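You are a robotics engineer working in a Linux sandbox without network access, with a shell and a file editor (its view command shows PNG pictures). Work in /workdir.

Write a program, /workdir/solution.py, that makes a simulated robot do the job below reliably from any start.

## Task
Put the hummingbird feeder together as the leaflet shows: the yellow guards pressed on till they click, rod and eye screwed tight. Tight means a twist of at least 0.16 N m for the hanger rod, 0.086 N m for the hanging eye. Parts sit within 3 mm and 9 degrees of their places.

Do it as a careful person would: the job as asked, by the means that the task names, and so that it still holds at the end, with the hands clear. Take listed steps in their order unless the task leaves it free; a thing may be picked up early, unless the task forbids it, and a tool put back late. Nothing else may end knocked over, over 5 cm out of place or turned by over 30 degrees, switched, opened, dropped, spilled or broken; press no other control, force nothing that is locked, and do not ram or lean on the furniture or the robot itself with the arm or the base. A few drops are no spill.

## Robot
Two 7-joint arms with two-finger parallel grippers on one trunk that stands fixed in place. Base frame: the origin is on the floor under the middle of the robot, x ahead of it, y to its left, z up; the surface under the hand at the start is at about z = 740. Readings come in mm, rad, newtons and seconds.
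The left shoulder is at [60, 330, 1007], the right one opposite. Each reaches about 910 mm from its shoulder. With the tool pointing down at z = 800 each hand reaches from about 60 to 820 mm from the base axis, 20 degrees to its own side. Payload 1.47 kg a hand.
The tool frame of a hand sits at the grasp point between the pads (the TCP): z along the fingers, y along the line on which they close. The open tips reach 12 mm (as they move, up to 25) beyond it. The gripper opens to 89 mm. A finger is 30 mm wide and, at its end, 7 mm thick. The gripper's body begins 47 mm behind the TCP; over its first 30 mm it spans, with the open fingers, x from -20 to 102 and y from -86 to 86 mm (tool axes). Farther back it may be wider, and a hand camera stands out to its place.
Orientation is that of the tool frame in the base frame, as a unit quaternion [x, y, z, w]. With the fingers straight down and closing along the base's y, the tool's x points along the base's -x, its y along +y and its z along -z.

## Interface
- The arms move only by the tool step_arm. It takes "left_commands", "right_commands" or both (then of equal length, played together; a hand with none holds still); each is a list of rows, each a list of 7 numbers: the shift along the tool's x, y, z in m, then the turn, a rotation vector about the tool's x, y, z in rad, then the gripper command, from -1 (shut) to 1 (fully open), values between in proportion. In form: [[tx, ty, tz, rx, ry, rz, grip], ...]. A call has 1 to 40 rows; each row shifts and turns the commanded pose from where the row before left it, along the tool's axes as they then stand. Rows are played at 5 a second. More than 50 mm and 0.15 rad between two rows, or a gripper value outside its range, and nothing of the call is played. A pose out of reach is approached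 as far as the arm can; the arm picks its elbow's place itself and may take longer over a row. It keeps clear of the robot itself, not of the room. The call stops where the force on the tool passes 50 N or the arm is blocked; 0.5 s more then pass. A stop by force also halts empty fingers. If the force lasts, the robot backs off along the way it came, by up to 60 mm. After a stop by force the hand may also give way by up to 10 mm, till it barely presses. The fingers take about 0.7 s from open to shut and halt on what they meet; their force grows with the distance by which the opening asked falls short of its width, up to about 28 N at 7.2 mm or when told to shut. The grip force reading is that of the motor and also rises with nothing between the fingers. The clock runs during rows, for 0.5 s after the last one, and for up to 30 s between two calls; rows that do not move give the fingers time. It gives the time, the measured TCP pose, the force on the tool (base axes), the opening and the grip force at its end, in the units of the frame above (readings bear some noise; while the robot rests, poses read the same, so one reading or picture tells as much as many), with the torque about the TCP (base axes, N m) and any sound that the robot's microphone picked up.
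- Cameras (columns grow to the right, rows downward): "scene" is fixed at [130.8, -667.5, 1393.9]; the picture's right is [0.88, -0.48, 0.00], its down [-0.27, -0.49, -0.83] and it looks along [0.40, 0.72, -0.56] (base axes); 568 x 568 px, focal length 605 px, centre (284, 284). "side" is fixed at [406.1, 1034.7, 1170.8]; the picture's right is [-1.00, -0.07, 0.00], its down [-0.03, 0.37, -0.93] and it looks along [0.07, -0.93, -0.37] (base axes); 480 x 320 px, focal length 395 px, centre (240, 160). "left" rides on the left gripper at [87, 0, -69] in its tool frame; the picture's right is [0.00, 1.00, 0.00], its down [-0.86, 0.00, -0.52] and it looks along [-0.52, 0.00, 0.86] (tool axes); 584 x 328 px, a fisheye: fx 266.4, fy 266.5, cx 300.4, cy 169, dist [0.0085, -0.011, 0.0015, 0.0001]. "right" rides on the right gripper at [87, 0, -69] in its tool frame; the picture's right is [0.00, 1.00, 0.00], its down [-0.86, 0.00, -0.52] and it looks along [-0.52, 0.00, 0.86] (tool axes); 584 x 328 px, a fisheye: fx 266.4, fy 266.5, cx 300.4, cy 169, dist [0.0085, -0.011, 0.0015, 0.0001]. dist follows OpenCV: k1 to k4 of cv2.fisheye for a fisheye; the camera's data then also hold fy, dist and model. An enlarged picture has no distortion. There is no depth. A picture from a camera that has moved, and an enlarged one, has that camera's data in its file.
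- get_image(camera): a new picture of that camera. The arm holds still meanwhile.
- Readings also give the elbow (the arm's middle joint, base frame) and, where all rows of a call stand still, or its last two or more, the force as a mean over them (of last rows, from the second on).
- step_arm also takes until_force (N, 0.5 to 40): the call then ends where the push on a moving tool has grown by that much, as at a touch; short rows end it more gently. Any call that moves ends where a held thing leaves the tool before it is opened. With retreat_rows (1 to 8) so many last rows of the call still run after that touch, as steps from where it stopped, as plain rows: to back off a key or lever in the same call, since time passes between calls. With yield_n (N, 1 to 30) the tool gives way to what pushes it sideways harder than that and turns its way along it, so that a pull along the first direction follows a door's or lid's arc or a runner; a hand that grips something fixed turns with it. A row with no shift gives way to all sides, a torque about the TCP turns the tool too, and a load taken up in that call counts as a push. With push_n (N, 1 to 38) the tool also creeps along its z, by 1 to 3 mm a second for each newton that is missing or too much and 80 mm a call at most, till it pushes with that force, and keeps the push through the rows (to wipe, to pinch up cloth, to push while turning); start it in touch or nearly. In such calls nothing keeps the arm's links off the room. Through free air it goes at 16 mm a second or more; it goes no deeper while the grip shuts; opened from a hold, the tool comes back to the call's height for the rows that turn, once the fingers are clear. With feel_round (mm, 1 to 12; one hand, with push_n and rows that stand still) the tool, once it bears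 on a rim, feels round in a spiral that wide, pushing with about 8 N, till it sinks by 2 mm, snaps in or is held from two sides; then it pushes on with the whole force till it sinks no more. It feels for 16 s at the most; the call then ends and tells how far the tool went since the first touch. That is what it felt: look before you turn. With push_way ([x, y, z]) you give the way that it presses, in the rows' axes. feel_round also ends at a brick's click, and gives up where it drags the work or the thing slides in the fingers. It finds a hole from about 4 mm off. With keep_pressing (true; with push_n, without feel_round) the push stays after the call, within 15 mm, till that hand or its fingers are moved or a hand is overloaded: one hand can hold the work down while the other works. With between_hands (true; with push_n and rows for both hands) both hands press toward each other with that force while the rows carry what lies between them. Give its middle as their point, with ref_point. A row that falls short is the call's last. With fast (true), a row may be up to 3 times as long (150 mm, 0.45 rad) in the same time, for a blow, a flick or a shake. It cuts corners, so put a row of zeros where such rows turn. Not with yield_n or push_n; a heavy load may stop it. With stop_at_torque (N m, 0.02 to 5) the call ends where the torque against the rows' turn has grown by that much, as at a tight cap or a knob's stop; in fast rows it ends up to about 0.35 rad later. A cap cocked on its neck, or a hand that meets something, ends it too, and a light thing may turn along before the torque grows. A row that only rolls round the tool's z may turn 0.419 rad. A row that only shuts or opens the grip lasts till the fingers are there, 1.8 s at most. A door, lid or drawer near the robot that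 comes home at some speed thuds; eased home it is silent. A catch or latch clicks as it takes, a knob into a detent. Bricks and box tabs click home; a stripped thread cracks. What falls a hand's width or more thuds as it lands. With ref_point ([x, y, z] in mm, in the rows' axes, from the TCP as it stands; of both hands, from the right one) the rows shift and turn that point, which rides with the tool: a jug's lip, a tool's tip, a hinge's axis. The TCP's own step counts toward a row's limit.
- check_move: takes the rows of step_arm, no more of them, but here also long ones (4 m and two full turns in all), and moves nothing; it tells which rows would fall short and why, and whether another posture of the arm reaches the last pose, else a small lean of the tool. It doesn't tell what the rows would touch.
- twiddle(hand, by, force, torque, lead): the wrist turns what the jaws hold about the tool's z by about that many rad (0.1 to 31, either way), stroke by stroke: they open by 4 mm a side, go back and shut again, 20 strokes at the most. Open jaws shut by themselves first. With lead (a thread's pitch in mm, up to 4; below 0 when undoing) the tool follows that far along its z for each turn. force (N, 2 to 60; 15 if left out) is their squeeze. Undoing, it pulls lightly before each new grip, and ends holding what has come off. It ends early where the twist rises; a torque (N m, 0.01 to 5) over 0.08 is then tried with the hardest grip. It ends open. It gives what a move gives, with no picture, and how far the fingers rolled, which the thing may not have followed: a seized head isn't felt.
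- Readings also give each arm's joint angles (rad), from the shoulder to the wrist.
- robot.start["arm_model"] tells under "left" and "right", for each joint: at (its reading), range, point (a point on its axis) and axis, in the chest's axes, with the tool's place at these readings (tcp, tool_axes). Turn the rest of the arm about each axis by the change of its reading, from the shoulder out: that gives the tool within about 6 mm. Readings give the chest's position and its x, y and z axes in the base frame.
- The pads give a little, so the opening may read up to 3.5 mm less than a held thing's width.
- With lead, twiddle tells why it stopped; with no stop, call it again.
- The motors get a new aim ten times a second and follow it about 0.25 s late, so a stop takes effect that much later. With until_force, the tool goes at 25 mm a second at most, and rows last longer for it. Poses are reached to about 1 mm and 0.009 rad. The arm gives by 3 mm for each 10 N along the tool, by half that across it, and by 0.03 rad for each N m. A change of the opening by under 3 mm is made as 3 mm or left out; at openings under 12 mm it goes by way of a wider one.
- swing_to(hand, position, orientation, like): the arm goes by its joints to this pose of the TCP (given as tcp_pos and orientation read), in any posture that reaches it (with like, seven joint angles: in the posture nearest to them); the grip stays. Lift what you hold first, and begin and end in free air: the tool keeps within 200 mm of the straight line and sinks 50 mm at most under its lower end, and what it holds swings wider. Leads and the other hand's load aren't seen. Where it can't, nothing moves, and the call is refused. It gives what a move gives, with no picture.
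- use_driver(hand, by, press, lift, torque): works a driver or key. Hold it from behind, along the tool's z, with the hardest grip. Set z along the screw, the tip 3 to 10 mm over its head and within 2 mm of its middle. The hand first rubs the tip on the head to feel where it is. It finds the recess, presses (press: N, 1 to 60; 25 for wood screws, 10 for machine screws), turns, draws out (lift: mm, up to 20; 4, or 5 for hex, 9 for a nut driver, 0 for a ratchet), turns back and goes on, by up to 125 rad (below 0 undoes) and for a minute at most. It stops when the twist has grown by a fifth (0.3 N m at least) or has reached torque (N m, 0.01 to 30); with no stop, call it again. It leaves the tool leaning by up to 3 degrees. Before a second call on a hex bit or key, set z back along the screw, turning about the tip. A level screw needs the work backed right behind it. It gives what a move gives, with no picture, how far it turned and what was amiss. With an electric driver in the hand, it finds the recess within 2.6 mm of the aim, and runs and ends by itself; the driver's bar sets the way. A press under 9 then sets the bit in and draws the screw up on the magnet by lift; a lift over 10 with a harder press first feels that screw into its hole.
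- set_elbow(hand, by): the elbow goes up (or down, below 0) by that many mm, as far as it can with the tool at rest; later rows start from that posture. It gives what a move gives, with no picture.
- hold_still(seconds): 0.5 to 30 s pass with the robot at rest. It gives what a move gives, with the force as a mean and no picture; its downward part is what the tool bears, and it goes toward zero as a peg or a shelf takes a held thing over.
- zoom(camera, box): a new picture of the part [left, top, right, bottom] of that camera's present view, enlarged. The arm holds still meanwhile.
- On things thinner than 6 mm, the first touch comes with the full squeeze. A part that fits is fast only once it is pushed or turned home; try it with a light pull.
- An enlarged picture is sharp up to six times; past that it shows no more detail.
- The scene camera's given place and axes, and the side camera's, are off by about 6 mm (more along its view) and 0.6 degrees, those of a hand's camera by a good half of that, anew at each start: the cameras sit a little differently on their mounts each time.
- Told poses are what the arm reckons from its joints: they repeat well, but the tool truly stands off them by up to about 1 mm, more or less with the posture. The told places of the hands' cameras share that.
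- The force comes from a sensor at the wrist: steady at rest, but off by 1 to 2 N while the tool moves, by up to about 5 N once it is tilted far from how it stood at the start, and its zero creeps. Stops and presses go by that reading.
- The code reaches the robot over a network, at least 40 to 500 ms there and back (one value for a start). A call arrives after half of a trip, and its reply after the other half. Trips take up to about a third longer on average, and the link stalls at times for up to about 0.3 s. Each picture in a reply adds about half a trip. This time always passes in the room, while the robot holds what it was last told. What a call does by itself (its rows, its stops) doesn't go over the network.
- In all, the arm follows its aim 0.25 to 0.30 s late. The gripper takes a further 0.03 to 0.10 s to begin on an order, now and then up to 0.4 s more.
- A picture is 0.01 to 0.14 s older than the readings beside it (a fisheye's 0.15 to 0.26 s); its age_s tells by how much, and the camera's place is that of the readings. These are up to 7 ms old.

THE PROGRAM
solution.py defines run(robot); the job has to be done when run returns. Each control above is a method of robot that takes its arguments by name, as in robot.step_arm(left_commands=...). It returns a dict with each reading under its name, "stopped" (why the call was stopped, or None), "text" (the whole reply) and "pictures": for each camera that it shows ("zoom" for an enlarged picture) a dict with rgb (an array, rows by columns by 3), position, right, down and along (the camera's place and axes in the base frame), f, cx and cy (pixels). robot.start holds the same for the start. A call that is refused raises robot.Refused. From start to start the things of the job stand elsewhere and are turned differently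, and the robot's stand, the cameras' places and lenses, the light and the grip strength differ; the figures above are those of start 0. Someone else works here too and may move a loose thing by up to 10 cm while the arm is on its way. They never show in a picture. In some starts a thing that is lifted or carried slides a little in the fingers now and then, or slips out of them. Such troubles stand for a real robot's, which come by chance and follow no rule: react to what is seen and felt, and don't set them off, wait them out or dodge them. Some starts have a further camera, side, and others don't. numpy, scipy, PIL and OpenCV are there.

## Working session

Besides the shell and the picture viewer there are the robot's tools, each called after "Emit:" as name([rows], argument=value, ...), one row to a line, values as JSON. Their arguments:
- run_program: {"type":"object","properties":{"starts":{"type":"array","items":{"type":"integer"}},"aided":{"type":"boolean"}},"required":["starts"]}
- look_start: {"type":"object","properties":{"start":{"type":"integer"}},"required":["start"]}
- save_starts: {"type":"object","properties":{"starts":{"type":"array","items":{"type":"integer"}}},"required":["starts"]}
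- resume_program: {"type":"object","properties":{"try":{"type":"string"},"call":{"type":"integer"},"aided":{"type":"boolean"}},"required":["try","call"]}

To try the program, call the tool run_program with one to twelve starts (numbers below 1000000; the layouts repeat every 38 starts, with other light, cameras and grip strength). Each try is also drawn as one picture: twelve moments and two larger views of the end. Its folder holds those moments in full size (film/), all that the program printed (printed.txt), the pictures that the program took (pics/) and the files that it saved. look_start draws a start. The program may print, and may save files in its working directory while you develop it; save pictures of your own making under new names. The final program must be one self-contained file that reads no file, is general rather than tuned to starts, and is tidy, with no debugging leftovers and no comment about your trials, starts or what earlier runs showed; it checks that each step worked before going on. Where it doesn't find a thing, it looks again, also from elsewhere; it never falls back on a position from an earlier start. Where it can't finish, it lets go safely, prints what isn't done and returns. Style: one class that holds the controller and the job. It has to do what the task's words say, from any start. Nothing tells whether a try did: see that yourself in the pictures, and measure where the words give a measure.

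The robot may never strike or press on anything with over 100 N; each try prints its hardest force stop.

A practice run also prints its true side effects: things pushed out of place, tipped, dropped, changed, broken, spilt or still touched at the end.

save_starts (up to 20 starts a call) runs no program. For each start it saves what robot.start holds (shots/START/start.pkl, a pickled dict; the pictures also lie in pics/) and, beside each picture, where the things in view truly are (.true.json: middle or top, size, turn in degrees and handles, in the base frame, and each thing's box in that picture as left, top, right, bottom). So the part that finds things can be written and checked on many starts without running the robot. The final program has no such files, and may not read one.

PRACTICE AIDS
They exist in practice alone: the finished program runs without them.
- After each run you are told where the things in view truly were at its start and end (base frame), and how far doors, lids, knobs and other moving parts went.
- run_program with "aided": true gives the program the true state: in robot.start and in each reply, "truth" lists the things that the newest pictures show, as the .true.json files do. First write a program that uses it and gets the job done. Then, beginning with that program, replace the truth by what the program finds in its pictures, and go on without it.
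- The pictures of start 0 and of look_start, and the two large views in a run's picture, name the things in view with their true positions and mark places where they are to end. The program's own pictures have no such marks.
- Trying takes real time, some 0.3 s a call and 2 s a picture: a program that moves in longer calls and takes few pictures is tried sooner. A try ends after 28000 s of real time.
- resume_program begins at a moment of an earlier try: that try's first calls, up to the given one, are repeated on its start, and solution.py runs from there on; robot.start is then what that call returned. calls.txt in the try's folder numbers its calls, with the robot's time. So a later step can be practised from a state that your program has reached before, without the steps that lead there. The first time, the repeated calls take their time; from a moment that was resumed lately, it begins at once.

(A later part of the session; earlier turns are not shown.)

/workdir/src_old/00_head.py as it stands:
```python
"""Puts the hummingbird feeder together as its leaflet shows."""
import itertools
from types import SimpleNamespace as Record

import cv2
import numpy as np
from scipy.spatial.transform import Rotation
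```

```bash
cd /workdir; ls; ls src src_old; wc -l src/*; cat build.py; cat src/00_head.py src/10_geom.py src/15_parts.py
```

```text
base.py
build.py
e1.py
e2.py
e3.py
e4.py
e5.py
exp.py
lib.py
mR.pkl
mR2.pkl
m_left.pkl
m_right.pkl
mont.py
pics
runs
shapefit.py
shots
solution.py
src
src_old
start0
t1.py
t2.py
t3.py
t4.py
truths.py
v
src:
00_head.py
10_geom.py
15_parts.py
20_cam.py
30_find.py
40_hand.py

src_old:
00_head.py
10_geom.py
15_parts.py
20_cam.py
    8 src/00_head.py
  173 src/10_geom.py
   94 src/15_parts.py
  155 src/20_cam.py
   89 src/30_find.py
  109 src/40_hand.py
  628 total
import glob,sys
src='\n\n'.join(open(f).read().rstrip('\n')+'\n' for f in sorted(glob.glob('/workdir/src/*.py')))
for f in sys.argv[1:]: src+='\n\n'+open(f).read()
open('/workdir/solution.py','w').write(src)
"""Puts the hummingbird feeder together as its leaflet shows."""
import functools
import itertools
from types import SimpleNamespace as Record

import cv2
import numpy as np
from scipy.spatial.transform import Rotation
# ---------------------------------------------------------------- geometry

UP = np.array([0.0, 0.0, 1.0])


def turn(axis, degrees):
    return Rotation.from_euler(axis, degrees, degrees=True).as_matrix()


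def frame(place=(0, 0, 0), axes=None):
    T = np.eye(4)
    T[:3, 3] = place
    if axes is not None:
        T[:3, :3] = axes
    return T


def carry(T, points):
    return np.asarray(points, float) @ T[:3, :3].T + T[:3, 3]


def unit(v):
    v = np.asarray(v, float)
    return v / (np.linalg.norm(v, axis=-1, keepdims=True) + 1e-12)


def wrap(degrees, period=360.0):
    return (degrees + period / 2) % period - period / 2


def bearing(v):
    return float(np.degrees(np.arctan2(v[1], v[0])))


def heading(degrees):
    return turn('z', degrees)[:, 0]


def apart(a, b):
    return float(np.hypot(a[0] - b[0], a[1] - b[1]))


def lean(T):
    """Angle in degrees between a frame's z axis and the vertical."""
    return float(np.degrees(np.arccos(np.clip(T[2, 2], -1, 1))))


def nudge(T, step):
    """A frame shifted by step[:3] and turned about its own origin by the rotation vector step[3:]."""
    return frame(T[:3, 3] + step[:3], Rotation.from_rotvec(step[3:]).as_matrix() @ T[:3, :3])


# ---------------------------------------------------------------- solids

def lathe(profile, colour=None, bore=0.0, T=np.eye(4), rims=None, petals=0.0):
    """A solid of revolution: (radius, height) pairs going up. rims lists those that are sharp; with
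    petals, its outline is six arcs whose middles lie that far from the axis."""
    return Record(form='lathe', colour=colour, profile=np.array(profile, float), bore=bore, T=T, petals=petals,
                  rims=range(len(profile)) if rims is None else rims)


def block(low, high, colour=None, T=np.eye(4)):
    return Record(form='block', colour=colour, low=np.array(low, float), high=np.array(high, float), T=T)


def ring(radius, wire, colour, T):
    return Record(form='ring', colour=colour, radius=radius, wire=wire, T=T)


def spokes(count):
    a = np.linspace(0, 2 * np.pi, count, endpoint=False)
    return a, np.stack([np.cos(a), np.sin(a), 0 * a], 1)


def scalloped(radius, petals, angle):
    off = (angle + np.pi / 6) % (np.pi / 3) - np.pi / 6
    return petals * np.cos(off) + np.sqrt(np.maximum((radius - petals) ** 2 - (petals * np.sin(off)) ** 2, 0))


def placed(solids, T):
    return [Record(**{**vars(solid), 'T': T @ solid.T}) for solid in solids]


def inside(solids, points):
    hit = np.zeros(points.shape[:-1], bool)
    for solid in solids:
        q = (points - solid.T[:3, 3]) @ solid.T[:3, :3]
        r = np.hypot(q[..., 0], q[..., 1])
        if solid.form == 'block':
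            hit |= np.all((q > solid.low) & (q < solid.high), axis=-1)
        elif solid.form == 'ring':
            hit |= np.hypot(r - solid.radius, q[..., 2]) < 0.9 * solid.wire
        else:
            outer = np.interp(q[..., 2], solid.profile[:, 1], solid.profile[:, 0], left=-1, right=-1)
            if solid.petals:
                outer = (outer > 0) * scalloped(outer, solid.petals, np.arctan2(q[..., 1], q[..., 0]))
            hit |= (r < outer) & (r >= solid.bore)
    return hit


def skin(solid):
    """Points spread over a solid's surface."""
    if solid.form == 'block':
        ticks = [np.linspace(a, b, 2 + int((b - a) / 6)) for a, b in zip(solid.low, solid.high)]
        return carry(solid.T, list(itertools.product(*ticks)))
    a, radial = spokes(36)
    if solid.form == 'ring':
        levels = [(solid.radius + solid.wire * x, solid.wire * z) for x, z, _ in spokes(4)[1]]
    else:
        levels = np.vstack([np.linspace(p, q, 2 + int((q[1] - p[1]) / 6))
                            for p, q in zip(solid.profile[:-1], solid.profile[1:])])
    petals = getattr(solid, 'petals', 0)
    return carry(solid.T, np.vstack([radial * (scalloped(r, petals, a)[:, None] if petals else r) + UP * z
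                                     for r, z in levels]))


def solid_edges(solid, eye, gap):
    """Sharp edges and outlines of one solid seen from eye (its own frame): points, tangents, and a
    point just off each edge that lies in a neighbouring solid if the edge is only a seam."""
    out = []
    if solid.form == 'ring':
        _, radial = spokes(int(2 * np.pi * solid.radius / gap))
        along = np.cross(UP, radial)
        across = solid.wire * unit(np.cross(along, eye - solid.radius * radial))
        return [(p, along, p, p) for p in (solid.radius * radial + across, solid.radius * radial - across)]
    if solid.form == 'block':
        for a, b, c in ((0, 1, 2), (1, 2, 0), (2, 0, 1)):
            n = max(2, int((solid.high[a] - solid.low[a]) / gap))
            for sb, sc in itertools.product((-1, 1), repeat=2):
                p = np.zeros((n, 3))
                p[:, a] = np.linspace(solid.low[a] + 0.7, solid.high[a] - 0.7, n)
                p[:, b] = solid.high[b] if sb > 0 else solid.low[b]
                p[:, c] = solid.high[c] if sc > 0 else solid.low[c]
                off = 0.3 * (sb * np.eye(3)[b] - sc * np.eye(3)[c])
                out.append((p, np.tile(np.eye(3)[a], (n, 1)), p + off, p - off))
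        return out
    profile = solid.profile
    rims = [(*profile[i], 1) for i in solid.rims if profile[i, 0] > 0]
    if solid.bore:
        rims += [(solid.bore, profile[0, 1], -1), (solid.bore, profile[-1, 1], -1)]
    for r, z, side in rims:
        a, radial = spokes(int(np.clip(2 * np.pi * r / gap, 12, 120)))
        p = radial * (scalloped(r, solid.petals, a)[:, None] if solid.petals and side > 0 else r) + UP * z
        beside = p + 0.3 * side * radial + UP * (-0.1 if z == profile[-1, 1] else 0.1)
        out.append((p, unit(np.roll(p, -1, axis=0) - np.roll(p, 1, axis=0)), beside, beside))
    for (r0, z0), (r1, z1) in zip(profile[:-1], profile[1:]):
        if z1 - z0 < 1.5 or solid.petals:
            continue
        cosine = (r0 + (r1 - r0) / (z1 - z0) * (eye[2] - z0)) / (np.hypot(eye[0], eye[1]) + 1e-9)
        if abs(cosine) >= 1:
            continue
        u = np.linspace(0, 1, max(2, int((z1 - z0) / gap)) + 2)[1:-1, None]
        for a in np.arctan2(eye[1], eye[0]) + np.array([-1, 1]) * np.arccos(cosine):
            radial = np.array([np.cos(a), np.sin(a), 0])
            low, high = radial * r0 + UP * z0, radial * r1 + UP * z1
            p = low + u * (high - low)
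            out.append((p, np.tile(unit(high - low), (len(p), 1)), p + 0.3 * radial, p + 0.3 * radial))
    return out


def visible_edges(solids, eye, gap, screens=()):
    """Points and tangents of the edges that show from eye; screens are further solids in the way."""
    pieces = []
    for solid in solids:
        for p, t, a, b in solid_edges(solid, (eye - solid.T[:3, 3]) @ solid.T[:3, :3], gap):
            pieces.append(np.hstack([carry(solid.T, p), t @ solid.T[:3, :3].T,
                                     carry(solid.T, a), carry(solid.T, b)]))
    p, t, a, b = np.split(np.vstack(pieces), 4, axis=1)
    keep = ~(inside(solids, a) | inside(solids, b))
    p, t = p[keep], t[keep]
    rays = p[:, None] + unit(eye - p)[:, None] * np.geomspace(0.5, 110, 44)[None, :, None]
    keep = ~inside(list(solids) + list(screens), rays).any(axis=1)
    return p[keep], t[keep]
# ---------------------------------------------------------------- the parts
# Each part's frame lies in the middle of its underside, z up its hole; a perch's arm runs along x,
# and the eye's ring faces along y. Lengths are in mm.

PORT_RADIUS, POST_RADIUS = 47.0, 78.0       # where the cover's round and square pegs stand
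PLATE, HUB_TOP, PORT_TOP, POST_TOP = 4.0, 20.0, 24.0, 18.5
RIM, STUD_TOP = 35.7, 68.0
FLOWER_TOP, GUARD_TOP, MOAT_TOP, COLLAR_TOP, ROD_TOP = 10.0, 14.0, 24.0, 96.0, 129.0
MAT_THICKNESS = 6.0
QUARTERS = [frame(axes=turn('z', 90 * k)) for k in range(4)]

UPRIGHT, LYING, UPSET = np.eye(3), turn('y', 90) @ turn('z', 90), turn('x', 180)


def kind_of_part(count, solids, beads, handles, rests):
    """solids is its look; beads are the cylinders (x, y, bottom, top, radius) that it takes up;
    handles are (width, bottom, top, degrees between grips) of the stretches that can be gripped;
    rests are (attitude, degrees after which its look repeats, step) of the ways that it can lie."""
    skins = [skin(solid) for solid in solids]
    points = np.vstack(skins)
    return Record(count=count, solids=solids, skins=skins, points=points, colour=solids[0].colour,
                  middle=(points.min(axis=0) + points.max(axis=0)) / 2, beads=np.array(beads, float),
                  size=np.linalg.norm(np.ptp(points, axis=0)) / 2, handles=handles, rests=rests)


KINDS = {
    'basin': kind_of_part(
        1, [lathe([(82, RIM - 1), (82, RIM - 0.7)], 'white', bore=80.3, rims=[1]),
            lathe([(9, 3), (7, 35)], 'white'),
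            lathe([(3.9, 35), (3.9, STUD_TOP - 1.6), (2.85, STUD_TOP)], 'yellow', rims=[2])],
        [(0, 0, 0, RIM, 82), (0, 0, RIM, STUD_TOP, 7)],
        [(7.8, 40, 66, 15)], [(UPRIGHT, 1, 1)]),
    'cover': kind_of_part(
        1, [lathe([(92, 0.6), (92, PLATE - 0.6)], 'red'), lathe([(14, PLATE), (14, HUB_TOP)], 'red', bore=4.5)]
        + [lathe([(3.9, PLATE), (3.9, PORT_TOP - 2), (3.25, PORT_TOP)], 'red', rims=[2],
                 T=T @ frame([PORT_RADIUS, 0, 0])) for T in QUARTERS]
        + [block([POST_RADIUS - 2.75, -2.75, PLATE], [POST_RADIUS + 2.75, 2.75, POST_TOP], 'red', T)
           for T in QUARTERS],
        [(0, 0, 0, PLATE, 92), (0, 0, PLATE, HUB_TOP, 14)]
        + [(*r * T[:2, 0], PLATE, top, 4) for T in QUARTERS
           for r, top in ((PORT_RADIUS, PORT_TOP), (POST_RADIUS, POST_TOP))],
        [(28, 7, HUB_TOP, 15)], [(UPRIGHT, 90, 5)]),
    'flower': kind_of_part(
        4, [lathe([(18, 0.4), (18, 7.4), (16.1, 9.4)], 'white', bore=4.45, petals=8)],
        [(0, 0, 0, FLOWER_TOP, 18)],
        [(34, 1.5, 8, 60)], [(UPRIGHT, 60, 12), (UPSET, 60, 12), (LYING, 360, 15)]),
    'guard': kind_of_part(
        4, [lathe([(8.47, 0), (8.47, 11.5), (5.95, GUARD_TOP)], 'yellow'),
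            lathe([(1.7, 14.1), (1.7, 14.11)], rims=[1]), lathe([(4.2, -0.11), (4.2, -0.1)], rims=[0])],
        [(0, 0, 0, GUARD_TOP, 8.5)],
        [(17, 2.5, 11.5, 15)], [(UPRIGHT, 1, 1), (UPSET, 1, 1), (LYING, 360, 15)]),
    'perch': kind_of_part(
        4, [block([-7.15, -7.15, 0], [7.15, 7.15, 14.4], 'black'), block([-3.25, -3.25, 14.5], [3.25, 3.25, 14.51]),
            block([6, -2.7, 0], [30.5, 2.7, 4.2], 'black'),
            lathe([(1, -22), (2.45, -20), (2.45, 20), (1, 22)], 'black', rims=[],
                  T=frame([31.3, 0, 2.45], turn('x', 90)))],
        [(0, 0, 0, 14.4, 9.5), (13, 0, 0, 5, 4), (22, 0, 0, 5, 4)] + [(31, y, 0, 5, 4) for y in range(-18, 19, 6)],
        [(14.4, 2.5, 14.4, 180), (14.4, 6, 14.4, 90)], [(UPRIGHT, 360, 8)]),
    'rod': kind_of_part(
        1, [lathe([(11.8, 0), (11.8, 20), (4.4, 25)], 'red'), lathe([(4.4, 25), (4.4, COLLAR_TOP - 2.5)], 'yellow'),
            lathe([(8.9, COLLAR_TOP - 2.5), (8.9, COLLAR_TOP)], 'yellow'),
            lathe([(2.95, COLLAR_TOP), (2.95, ROD_TOP - 1.2), (2, ROD_TOP)], 'yellow', rims=[2])],
        [(0, 0, 0, 25, 12), (0, 0, 93, COLLAR_TOP, 9)] + [(0, 0, z, z + 13, 5) for z in range(25, 117, 13)],
        [(6, 99, 128, 15), (23.6, 1, 20, 15)], [(UPRIGHT, 1, 1), (LYING, 360, 5)]),
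    'moat': kind_of_part(
        1, [lathe([(25, 0), (25, MOAT_TOP)], 'red', bore=22.4),
            lathe([(6.55, 0), (6.55, MOAT_TOP)], 'red', bore=3.45, rims=[1]), lathe([(23, 0.1), (23, 2.5)], rims=[])],
        [(0, 0, 0, MOAT_TOP, 25)],
        [(50, 6, MOAT_TOP, 15)], [(UPRIGHT, 1, 1), (UPSET, 1, 1), (LYING, 360, 15)]),
    'eye': kind_of_part(
        1, [lathe([(10.6, 0), (10.6, 16), (4.5, 20)], 'black', rims=[0, 1]),
            lathe([(3.15, -0.11), (3.15, -0.1)], rims=[0]), ring(11, 1.7, 'yellow', frame([0, 0, 29.3], turn('x', 90)))],
        [(0, 0, 0, 18, 10.7), (0, 0, 18, 42, 11)],
        [(3.4, 22, 41, 180), (21, 1, 16, 15)], [(LYING, 360, 10), (UPRIGHT, 180, 15)]),
}


def resting(kind, axes, place, ground):
    """The frame of a part that rests on the ground with these axes, its middle over place."""
    model = KINDS[kind]
    return frame([*(place[:2] - (axes @ model.middle)[:2]), ground - (model.points @ axes[2]).min()], axes)


def middle(part):
    return carry(part.T, KINDS[part.kind].middle)


def columns(kind, T):
    """The upright cylinders (x, y, bottom, top, radius) that hold a part with this frame."""
    x, y, low, high, radius = KINDS[kind].beads.T
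    centre, half = carry(T, np.stack([x, y, (low + high) / 2], 1)), (high - low) / 2
    cosine, sine = abs(T[2, 2]), np.hypot(T[0, 2], T[1, 2])
    rise = half * cosine + radius * sine
    return np.column_stack([centre[:, :2], centre[:, 2] - rise, centre[:, 2] + rise, np.hypot(radius, half * sine)])
```

```bash
cd /workdir; cat src/20_cam.py src/30_find.py
```

```text
# ---------------------------------------------------------------- pictures

def make_view(picture, mount=None):
    """A picture with its camera; mount is the camera's true frame within its told one."""
    axes = np.array([picture['right'], picture['down'], picture['along']], float).T
    told = frame(picture['position'], Rotation.from_matrix(axes).as_matrix())
    return Record(rgb=np.asarray(picture['rgb']), told=told, T=told if mount is None else told @ mount,
                  f=picture['f'], centre=np.array([picture['cx'], picture['cy']], float) - 0.5,
                  dist=picture.get('dist'), tone=None, screens=[])


def project(view, points, T=None):
    T = view.T if T is None else T
    q = (np.asarray(points, float) - T[:3, 3]) @ T[:3, :3]
    if view.dist is None:
        return view.centre + view.f * q[..., :2] / np.maximum(q[..., 2:], 1e-3)
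    r = np.linalg.norm(q[..., :2], axis=-1, keepdims=True) + 1e-9
    a = np.arctan2(r, q[..., 2:])
    return view.centre + view.f * a * np.polyval([*view.dist[::-1], 1], a * a) * q[..., :2] / r


def sight(view, pixels):
    """Unit rays through pixels, in the base frame."""
    q = (np.asarray(pixels, float) - view.centre) / view.f
    r = np.linalg.norm(q, axis=-1, keepdims=True) + 1e-9
    a = np.arctan(r) if view.dist is None else r / np.polyval([*view.dist[::-1], 1], r * r)
    return np.concatenate([np.sin(a) * q / r, np.cos(a)], axis=-1) @ view.T[:3, :3].T


def on_level(view, pixels, z):
    ray = sight(view, pixels)
    return view.T[:3, 3] + ray * (z - view.T[2, 3]) / np.minimum(ray[..., 2:], -1e-3)


def in_picture(view, pixels, border=2):
    height, width = view.rgb.shape[:2]
    return np.all((pixels >= border) & (pixels <= np.array([width, height]) - 1 - border), axis=-1)


def sample(image, pixels):
    flat = np.asarray(pixels, np.float32).reshape(-1, 2)
    rows = -(-len(flat) // 1000)
    grid = np.resize(flat, (rows, 1000, 2))
    out = cv2.remap(image, grid, None, cv2.INTER_LINEAR, borderMode=cv2.BORDER_REPLICATE)
    return out.reshape(rows * 1000, -1)[:len(flat)].reshape(*np.shape(pixels)[:-1], -1)


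def tone(view):
    """The picture as smoothed log colour, in which a change of hue counts for more than a shadow."""
    if view.tone is None:
        logs = np.log(cv2.GaussianBlur(view.rgb.astype(np.float32), (0, 0), 1.0) + 25)
        grey = logs.mean(axis=2, keepdims=True)
        view.tone = 2 * logs - 1.3 * grey
    return view.tone


def edge_normals(view, points, tangents):
    pixels = project(view, points)
    along = unit(project(view, points + 0.1 * tangents) - pixels)
    return pixels, np.stack([-along[:, 1], along[:, 0]], 1)


def nearest_edges(view, pixels, normals, span):
    """Along each normal, the offset in pixels of the best edge within span, and its strength."""
    offsets = np.arange(-int(span) - 2, int(span) + 3)
    line = sample(tone(view), pixels[:, None] + normals[:, None] * offsets[None, :, None])
    slope = np.linalg.norm(line[:, 2:] - line[:, :-2], axis=2)
    before, here, after = slope[:, :-2], slope[:, 1:-1], slope[:, 2:]
    offsets = offsets[2:-2]
    merit = ((here >= before) & (here > after)) * np.sqrt(here) * np.exp(-(offsets / span) ** 2 * 1.5)
    best = merit.argmax(axis=1)
    before, here, after, merit = (a[np.arange(len(best)), best] for a in (before, here, after, merit))
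    fraction = np.clip(0.5 * (before - after) / np.minimum(before - 2 * here + after, -1e-9), -0.5, 0.5)
    return offsets[best] + fraction, here * (merit > 0) * in_picture(view, pixels, span)


def edge_fit(views, place, guess, spread, spans=(1.6, 1.0, 0.6, 0.4), gap=1.2):
    """Refines the parameters guess so that a model's edges fall on those in the pictures.
    place(parameters, view) gives the solids, their frame and the camera's frame; spread is how far
    each parameter may be off; spans are the search widths in mm. Gives the parameters and the
    share of the edges that were met."""
    x, spread = np.array(guess, float), np.array(spread, float)
    steps = np.diag(spread * 1e-3)
    share = 0.0
    for stage, span in enumerate(spans):
        if stage in (0, len(spans) - 2):
            models = []
            for view in views:
                solids, T, camera = place(x, view)
                back = np.linalg.inv(T)
                models.append(visible_edges(solids, carry(back, camera[:3, 3]), gap, placed(view.screens, back)))
        for _ in range(3):
            rows, misses, weights, met = [], [], [], []
            for view, (points, tangents) in zip(views, models):
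                if len(points) < 8:
                    continue
                _, T, camera = place(x, view)
                seen = Record(**{**vars(view), 'T': camera, 'tone': tone(view)})
                pixels, normals = edge_normals(seen, carry(T, points), tangents @ T[:3, :3].T)
                scale = view.f / np.linalg.norm(carry(T, points).mean(axis=0) - camera[:3, 3])
                width = max(2.0, span * scale)
                offset, strength = nearest_edges(seen, pixels, normals, width)
                moved = [place(x + step, view) for step in steps]
                rows.append(np.stack([((project(view, carry(M, points), C) - pixels) * normals).sum(axis=1)
                                      for _, M, C in moved], 1) / (1e-3 * scale))
                misses.append(offset / scale)
                weights.append(np.clip(strength / 0.15, 0, 1) ** 2 / (1 + (offset / (0.4 * width)) ** 2) ** 2)
                met.append(((np.abs(offset) < max(1.0, 0.3 * scale)) & (strength > 0.035))[in_picture(view, pixels)])
            if not rows:
                return x, 0.0
            J, miss, weight = np.vstack(rows), np.concatenate(misses), np.concatenate(weights)
            x = x + spread * np.linalg.solve(J.T @ (J * weight[:, None]) + np.eye(len(x)),
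                                             J.T @ (miss * weight) - (x - guess) / spread)
            met = np.concatenate(met)
            share = float(met.sum() / max(len(met), 8))
    return x, share


def edge_field(view, shrink):
    """Edge direction (as a doubled angle) times a saturating strength, in a shrunken picture."""
    small = cv2.resize(tone(view), None, fx=shrink, fy=shrink, interpolation=cv2.INTER_AREA)
    gx, gy = (cv2.Sobel(small, cv2.CV_32F, dx, 1 - dx) / 4 for dx in (1, 0))
    field = np.dstack([(gx * gx - gy * gy).sum(axis=2), 2 * (gx * gy).sum(axis=2)])
    field /= (gx * gx + gy * gy).sum(axis=2, keepdims=True) + 0.07 ** 2
    return cv2.GaussianBlur(field, (0, 0), 0.8)


def edge_search(view, solids, frames, span, grain=0.45, normal=UP, gap=1.5):
    """Slides the model's edges over the picture, by up to span mm from each of the frames and across
    normal. Gives (score, frame) for each, the best first."""
    scale = view.f / np.linalg.norm(frames[0][:3, 3] - view.T[:3, 3])
    shrink = min(1.0, 1 / (scale * grain))
    reach = int(np.ceil(span * scale * shrink))
    field = cv2.copyMakeBorder(edge_field(view, shrink), *[reach] * 4, cv2.BORDER_CONSTANT)
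    found = []
    for T in frames:
        back = np.linalg.inv(T)
        points, tangents = visible_edges(solids, carry(back, view.T[:3, 3]), gap, placed(view.screens, back))
        points = carry(T, points)
        pixels, normals = edge_normals(view, points, tangents @ T[:3, :3].T)
        seen = in_picture(view, pixels, 2 / shrink)
        if seen.sum() < 12:
            found.append((0.0, T))
            continue
        cells = np.round((pixels[seen] + 0.5) * shrink - 0.5).astype(int)
        (nx, ny), low, high = normals[seen].T, cells.min(axis=0), cells.max(axis=0)
        stencil = np.zeros((*(high - low + 1)[::-1], 2), np.float32)
        np.add.at(stencil, tuple((cells - low).T[::-1]), np.stack([nx * nx - ny * ny, 2 * nx * ny], 1))
        window = field[low[1]:high[1] + 2 * reach + 1, low[0]:high[0] + 2 * reach + 1]
        _, score, _, where = cv2.minMaxLoc(cv2.matchTemplate(window, stencil, cv2.TM_CCORR))
        middle = points[seen].mean(axis=0)
        ray = sight(view, project(view, middle) + (np.array(where) - reach) / shrink)
        shift = view.T[:3, 3] + ray * ((middle - view.T[:3, 3]) @ normal) / (ray @ normal) - middle
        found.append((score / (seen.sum() + 8), frame(T[:3, 3] + shift, T[:3, :3])))
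    return sorted(found, key=lambda pair: -pair[0])
# ---------------------------------------------------------------- finding parts

def mat_colour(view):
    """The mat's colour in a picture, or None where it hardly shows."""
    r, g, b = np.moveaxis(view.rgb[::3, ::3].astype(float) + 4, 2, 0)
    teal = (g > 1.15 * r) & (b > 1.05 * r) & (g > 40)
    return np.median(np.stack([r[teal], g[teal], b[teal]]), axis=1) if teal.mean() > 0.05 else None


def colour_masks(view, mat):
    """Which pixels have which colour, judged against the mat's so that the light doesn't matter."""
    r, g, b = np.moveaxis(np.log((cv2.GaussianBlur(view.rgb.astype(np.float32), (0, 0), 0.8) + 4) / mat), 2, 0)
    warmth, yellowness = r - g, g - b
    red = warmth > 0.7 + 0.9 * np.maximum(yellowness, 0)
    yellow = (yellowness > 0.35) & (yellowness > 1.9 * (warmth - 0.25)) & (g > -1.6)
    grey = (warmth > 0.2) & (warmth < 0.47) & (yellowness < 0.16)
    black = (grey & (g < -0.45)) | ((g < -0.9) & (warmth > 0.1) & (warmth < 0.5)) | (g < -1.5)
    return {'red': red, 'yellow': yellow, 'white': grey & (g > -0.35), 'black': black & ~red & ~yellow,
            'mat': (warmth < 0.2) & (np.abs(yellowness) < 0.2) & (g > -1.3)}


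def paint(view, clouds, grow=0):
    """The pixels covered by the convex hulls of these clouds of points."""
    mask = np.zeros(view.rgb.shape[:2], np.uint8)
    for points in clouds:
        pixels = np.clip(project(view, points), -4000, 4000)
        cv2.fillConvexPoly(mask, cv2.convexHull(np.round(pixels * 4).astype(np.int32)), 1, shift=2)
    return (cv2.dilate(mask, np.ones((2 * grow + 1,) * 2, np.uint8)) if grow else mask) > 0


def outline(view, kind, T, colour=None, grow=0):
    """The pixels that a part covers, or only those that it shows in this colour."""
    model = KINDS[kind]
    return paint(view, [carry(T, points) for solid, points in zip(model.solids, model.skins)
                        if colour in (None, solid.colour)], grow)


def overlap(view, masks, kind, T):
    """How well a part's outline and the patch of its colour there agree, from 0 to 1."""
    colour = KINDS[kind].colour
    others = [carry(T, points) for solid, points in zip(KINDS[kind].solids, KINDS[kind].skins)
              if solid.colour not in (colour, None)]
    open_view = ~paint(view, others + [skin(screen) for screen in view.screens])
    drawn = outline(view, kind, T, colour) & open_view
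    _, labels = cv2.connectedComponents((masks[colour] & open_view).astype(np.uint8))
    patch = np.isin(labels, np.unique(labels[drawn])) & (labels > 0)
    return (drawn & patch).sum() / max((drawn | patch).sum(), 1)


def refine(view, solids, frames, span, spread):
    """The frame, near one of frames, at which a model fits a picture best, and how well it does."""
    T = edge_search(view, solids, frames, span)[0][1]
    step, share = edge_fit([view], lambda x, seen: (solids, nudge(T, x), seen.T), np.zeros(6), spread)
    return nudge(T, step), share


def freedom(T, level=True):
    """How far a resting part's place and turn may be off a first guess, in mm and rad."""
    if not level:
        return (2, 2, 3, 0.15, 0.15, 0.15)
    return (2, 2, 0.3, 1e-5, 1e-5, 0.1) if abs(T[2, 2]) > 0.99 else (2, 2, 0.5, 0.02, 0.02, 0.1)


def kinds_for(colour, area):
    """The kinds of part that a patch of this colour and area (mm²) may belong to."""
    if area > 6000:
        return {'white': ['basin'], 'red': ['cover']}.get(colour, [])
    return {'white': ['flower'], 'red': ['moat', 'rod'], 'yellow': ['guard'], 'black': ['perch', 'eye']}[colour]


def identify(view, masks, kinds, ray, ground, level):
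    """The kind, frame and quality of the part that best explains what lies along a ray."""
    best = (None, None, 0.0)
    for kind in kinds:
        model = KINDS[kind]
        body = np.vstack([points for solid, points in zip(model.solids, model.skins) if solid.colour == model.colour])
        body = (body.min(axis=0) + body.max(axis=0)) / 2 if kind != 'basin' else UP * RIM
        for rank, (attitude, period, step) in enumerate(model.rests):
            frames = []
            for yaw in range(0, period, step):
                T = resting(kind, turn('z', yaw) @ attitude, np.zeros(3), ground)
                centre = carry(T, body)
                T[:3, 3] += view.T[:3, 3] + ray * (centre[2] - view.T[2, 3]) / ray[2] - centre
                frames.append(T)
            T, share = refine(view, model.solids, frames, 6 + model.size / 4, freedom(frames[0], level))
            quality = share * overlap(view, masks, kind, T) * (0.85 if rank else 1.0)
            if quality > best[2]:
                best = (kind, T, quality)
    return best
```

```bash
cd /workdir; cat src/40_hand.py
```

```text
# ---------------------------------------------------------------- the hands

HANDS = ('left', 'right')
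FULLY_OPEN = 88.8
PAD_HALF, PAD_LENGTH = 15.0, 35.0
TOOL_LENGTH, WRIST_OFFSET, ARM_REACH = 247.0, 76.0, 634.0
ROLL_RANGE = 150.0          # degrees that the hand may turn either way from facing away from its shoulder


def tool_axes(yaw, pitch=0.0):
    """Fingers down, the camera standing out toward yaw; a pitch above 0 raises the camera."""
    return turn('z', yaw) @ np.diag([1.0, -1.0, -1.0]) @ turn('y', pitch)


def lean_and_yaw(T):
    """A tool's axes as the rotation vector that leans it off the vertical, and its yaw before that."""
    axis = np.cross(-UP, T[:3, 2])
    swing = unit(axis) * np.arctan2(np.linalg.norm(axis), -T[2, 2])
    return swing, bearing(Rotation.from_rotvec(-swing).apply(T[:3, 0]))


def raised(T, height):
    return frame(T[:3, 3] + UP * height, T[:3, :3])


def tip_reach(opening):
    """How far the fingertips stand beyond the TCP."""
    return np.sqrt(55.0 ** 2 - (opening / 2 - 9) ** 2) - 29.9


def finger_solids(opening):
    half, tip = opening / 2, tip_reach(opening)
    return [block([-16.5, min(side * (half + a), side * (half + b)), -47],
                  [16.5, max(side * (half + a), side * (half + b)), tip - back])
            for side in (-1, 1) for a, b, back in ((-0.5, 10, -1.5), (9, 18, 9), (17, 44, 33))]


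@functools.lru_cache(None)
def hand_balls(opening):
    """Balls (x, y, z, radius) in the tool's frame that outline the gripper, its camera and the wrist."""
    half, tip = opening / 2, tip_reach(opening)
    balls = [(x, side * (half + out), tip - back, 0) for x in np.linspace(-PAD_HALF, PAD_HALF, 7) for side in (-1, 1)
             for out, back in ((0, 0), (4, 0), (7.5, 0), (9, 11), (16, 17), (17, 33), (30, 40), (41, 50))]
    balls += [(x, y, -57, 10) for x in (-10, 10) for y in np.linspace(-half - 32, half + 32, 9)]
    balls += [(x, y, z, 10) for x in (30, 50, 70, 92) for y in (-25, 0, 25) for z in (-57, -85)]
    balls += [(0, 0, -115, 44), (0, 0, -150, 50), (0, 0, -190, 55), (0, 0, -240, 68)]
    return np.array(balls, float)


def hand_columns(T, opening):
    balls = hand_balls(round(opening))
    centre, radius = carry(T, balls[:, :3]), balls[:, 3]
    return np.column_stack([centre[:, :2], centre[:, 2] - radius, centre[:, 2] + radius, radius])


def gaps(movers, standing):
    """For each pair of a moving and a standing column: the gap sideways, and that from above."""
    sideways = np.hypot(movers[:, None, 0] - standing[:, 0], movers[:, None, 1] - standing[:, 1])
    return sideways - movers[:, None, 4] - standing[:, 4], movers[:, None, 2] - standing[:, 3]


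def clearance(movers, standing):
    return np.maximum(*gaps(movers, standing)).min(initial=100.0)


def jaw_opening(width):
    """The opening with which to come at a thing of this width."""
    return min(FULLY_OPEN, max(width + 12, 20))


def grips(part, ground, pitches):
    """Ways to grip a resting part with the jaws closing level, whatever is around it. hold is the
    tool's frame within the part's; the cost grows with the pitch and with a grip near a pad's edge."""
    model, axis, back = KINDS[part.kind], part.T[:3, 2], np.linalg.inv(part.T)
    points = carry(part.T, model.points)
    standing = abs(axis[2]) > 0.7
    found = []
    for rank, (width, low, high, step) in enumerate(model.handles):
        line = carry(part.T, UP * np.arange(low, high + 0.1, 0.5)[:, None])
        if standing:
            yaws, tips = bearing(part.T[:, 0]) + np.arange(0, 360, step), line[:, 2].min()
        elif step <= 60:
            yaws, tips = bearing(axis) + np.array([0, 180]), line[:, 2].min() - 9
        else:
            continue
        tip, tips = tip_reach(width), max(tips, ground + 1.5)
        for pitch, shift in itertools.product(pitches, np.arange(-24, 25, 2)):
            for index, yaw in enumerate(yaws):
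                axes = tool_axes(yaw, pitch)
                T = frame(line.mean(axis=0) + shift * heading(yaw) - tip * axes[:, 2], axes)
                T[2, 3] += tips - (T[2, 3] + tip * axes[2, 2] - PAD_HALF * abs(axes[2, 0]))
                if index == 0 or step > 60 or not standing:
                    x, _, z = ((line - T[:3, 3]) @ axes).T
                    held = (np.abs(x) < PAD_HALF) & (z < tip) & (z > tip - PAD_LENGTH)
                    sound = held.sum() >= 10 and fits_between_jaws((points - T[:3, 3]) @ axes, width)
                    cost = sound and (rank + abs(pitch) / 12 + abs(x[held].mean()) / 5 + 20 / held.sum())
                if sound:
                    found.append(Record(hold=back @ T, width=width, pitch=pitch, cost=cost))
    return sorted(found, key=lambda grip: grip.cost)


def fits_between_jaws(points, width):
    """Whether a part's points (in the tool's frame) keep out of the closing fingers and the palm."""
    x, y, z = np.abs(points[:, 0]), np.abs(points[:, 1]), points[:, 2]
    behind = tip_reach(width) - z
    outer = jaw_opening(width) / 2 + np.interp(behind, [0, 11, 17, 33, 50], [9, 10, 17, 18, 42])
    fingers = (x < PAD_HALF + 1.5) & (behind > -1) & (y > width / 2 + 1.0) & (y < outer)
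    palm = (z < -41) & (points[:, 0] > -26) & (points[:, 0] < 106) & (y < 60)
    return not (fingers | palm).any()
```

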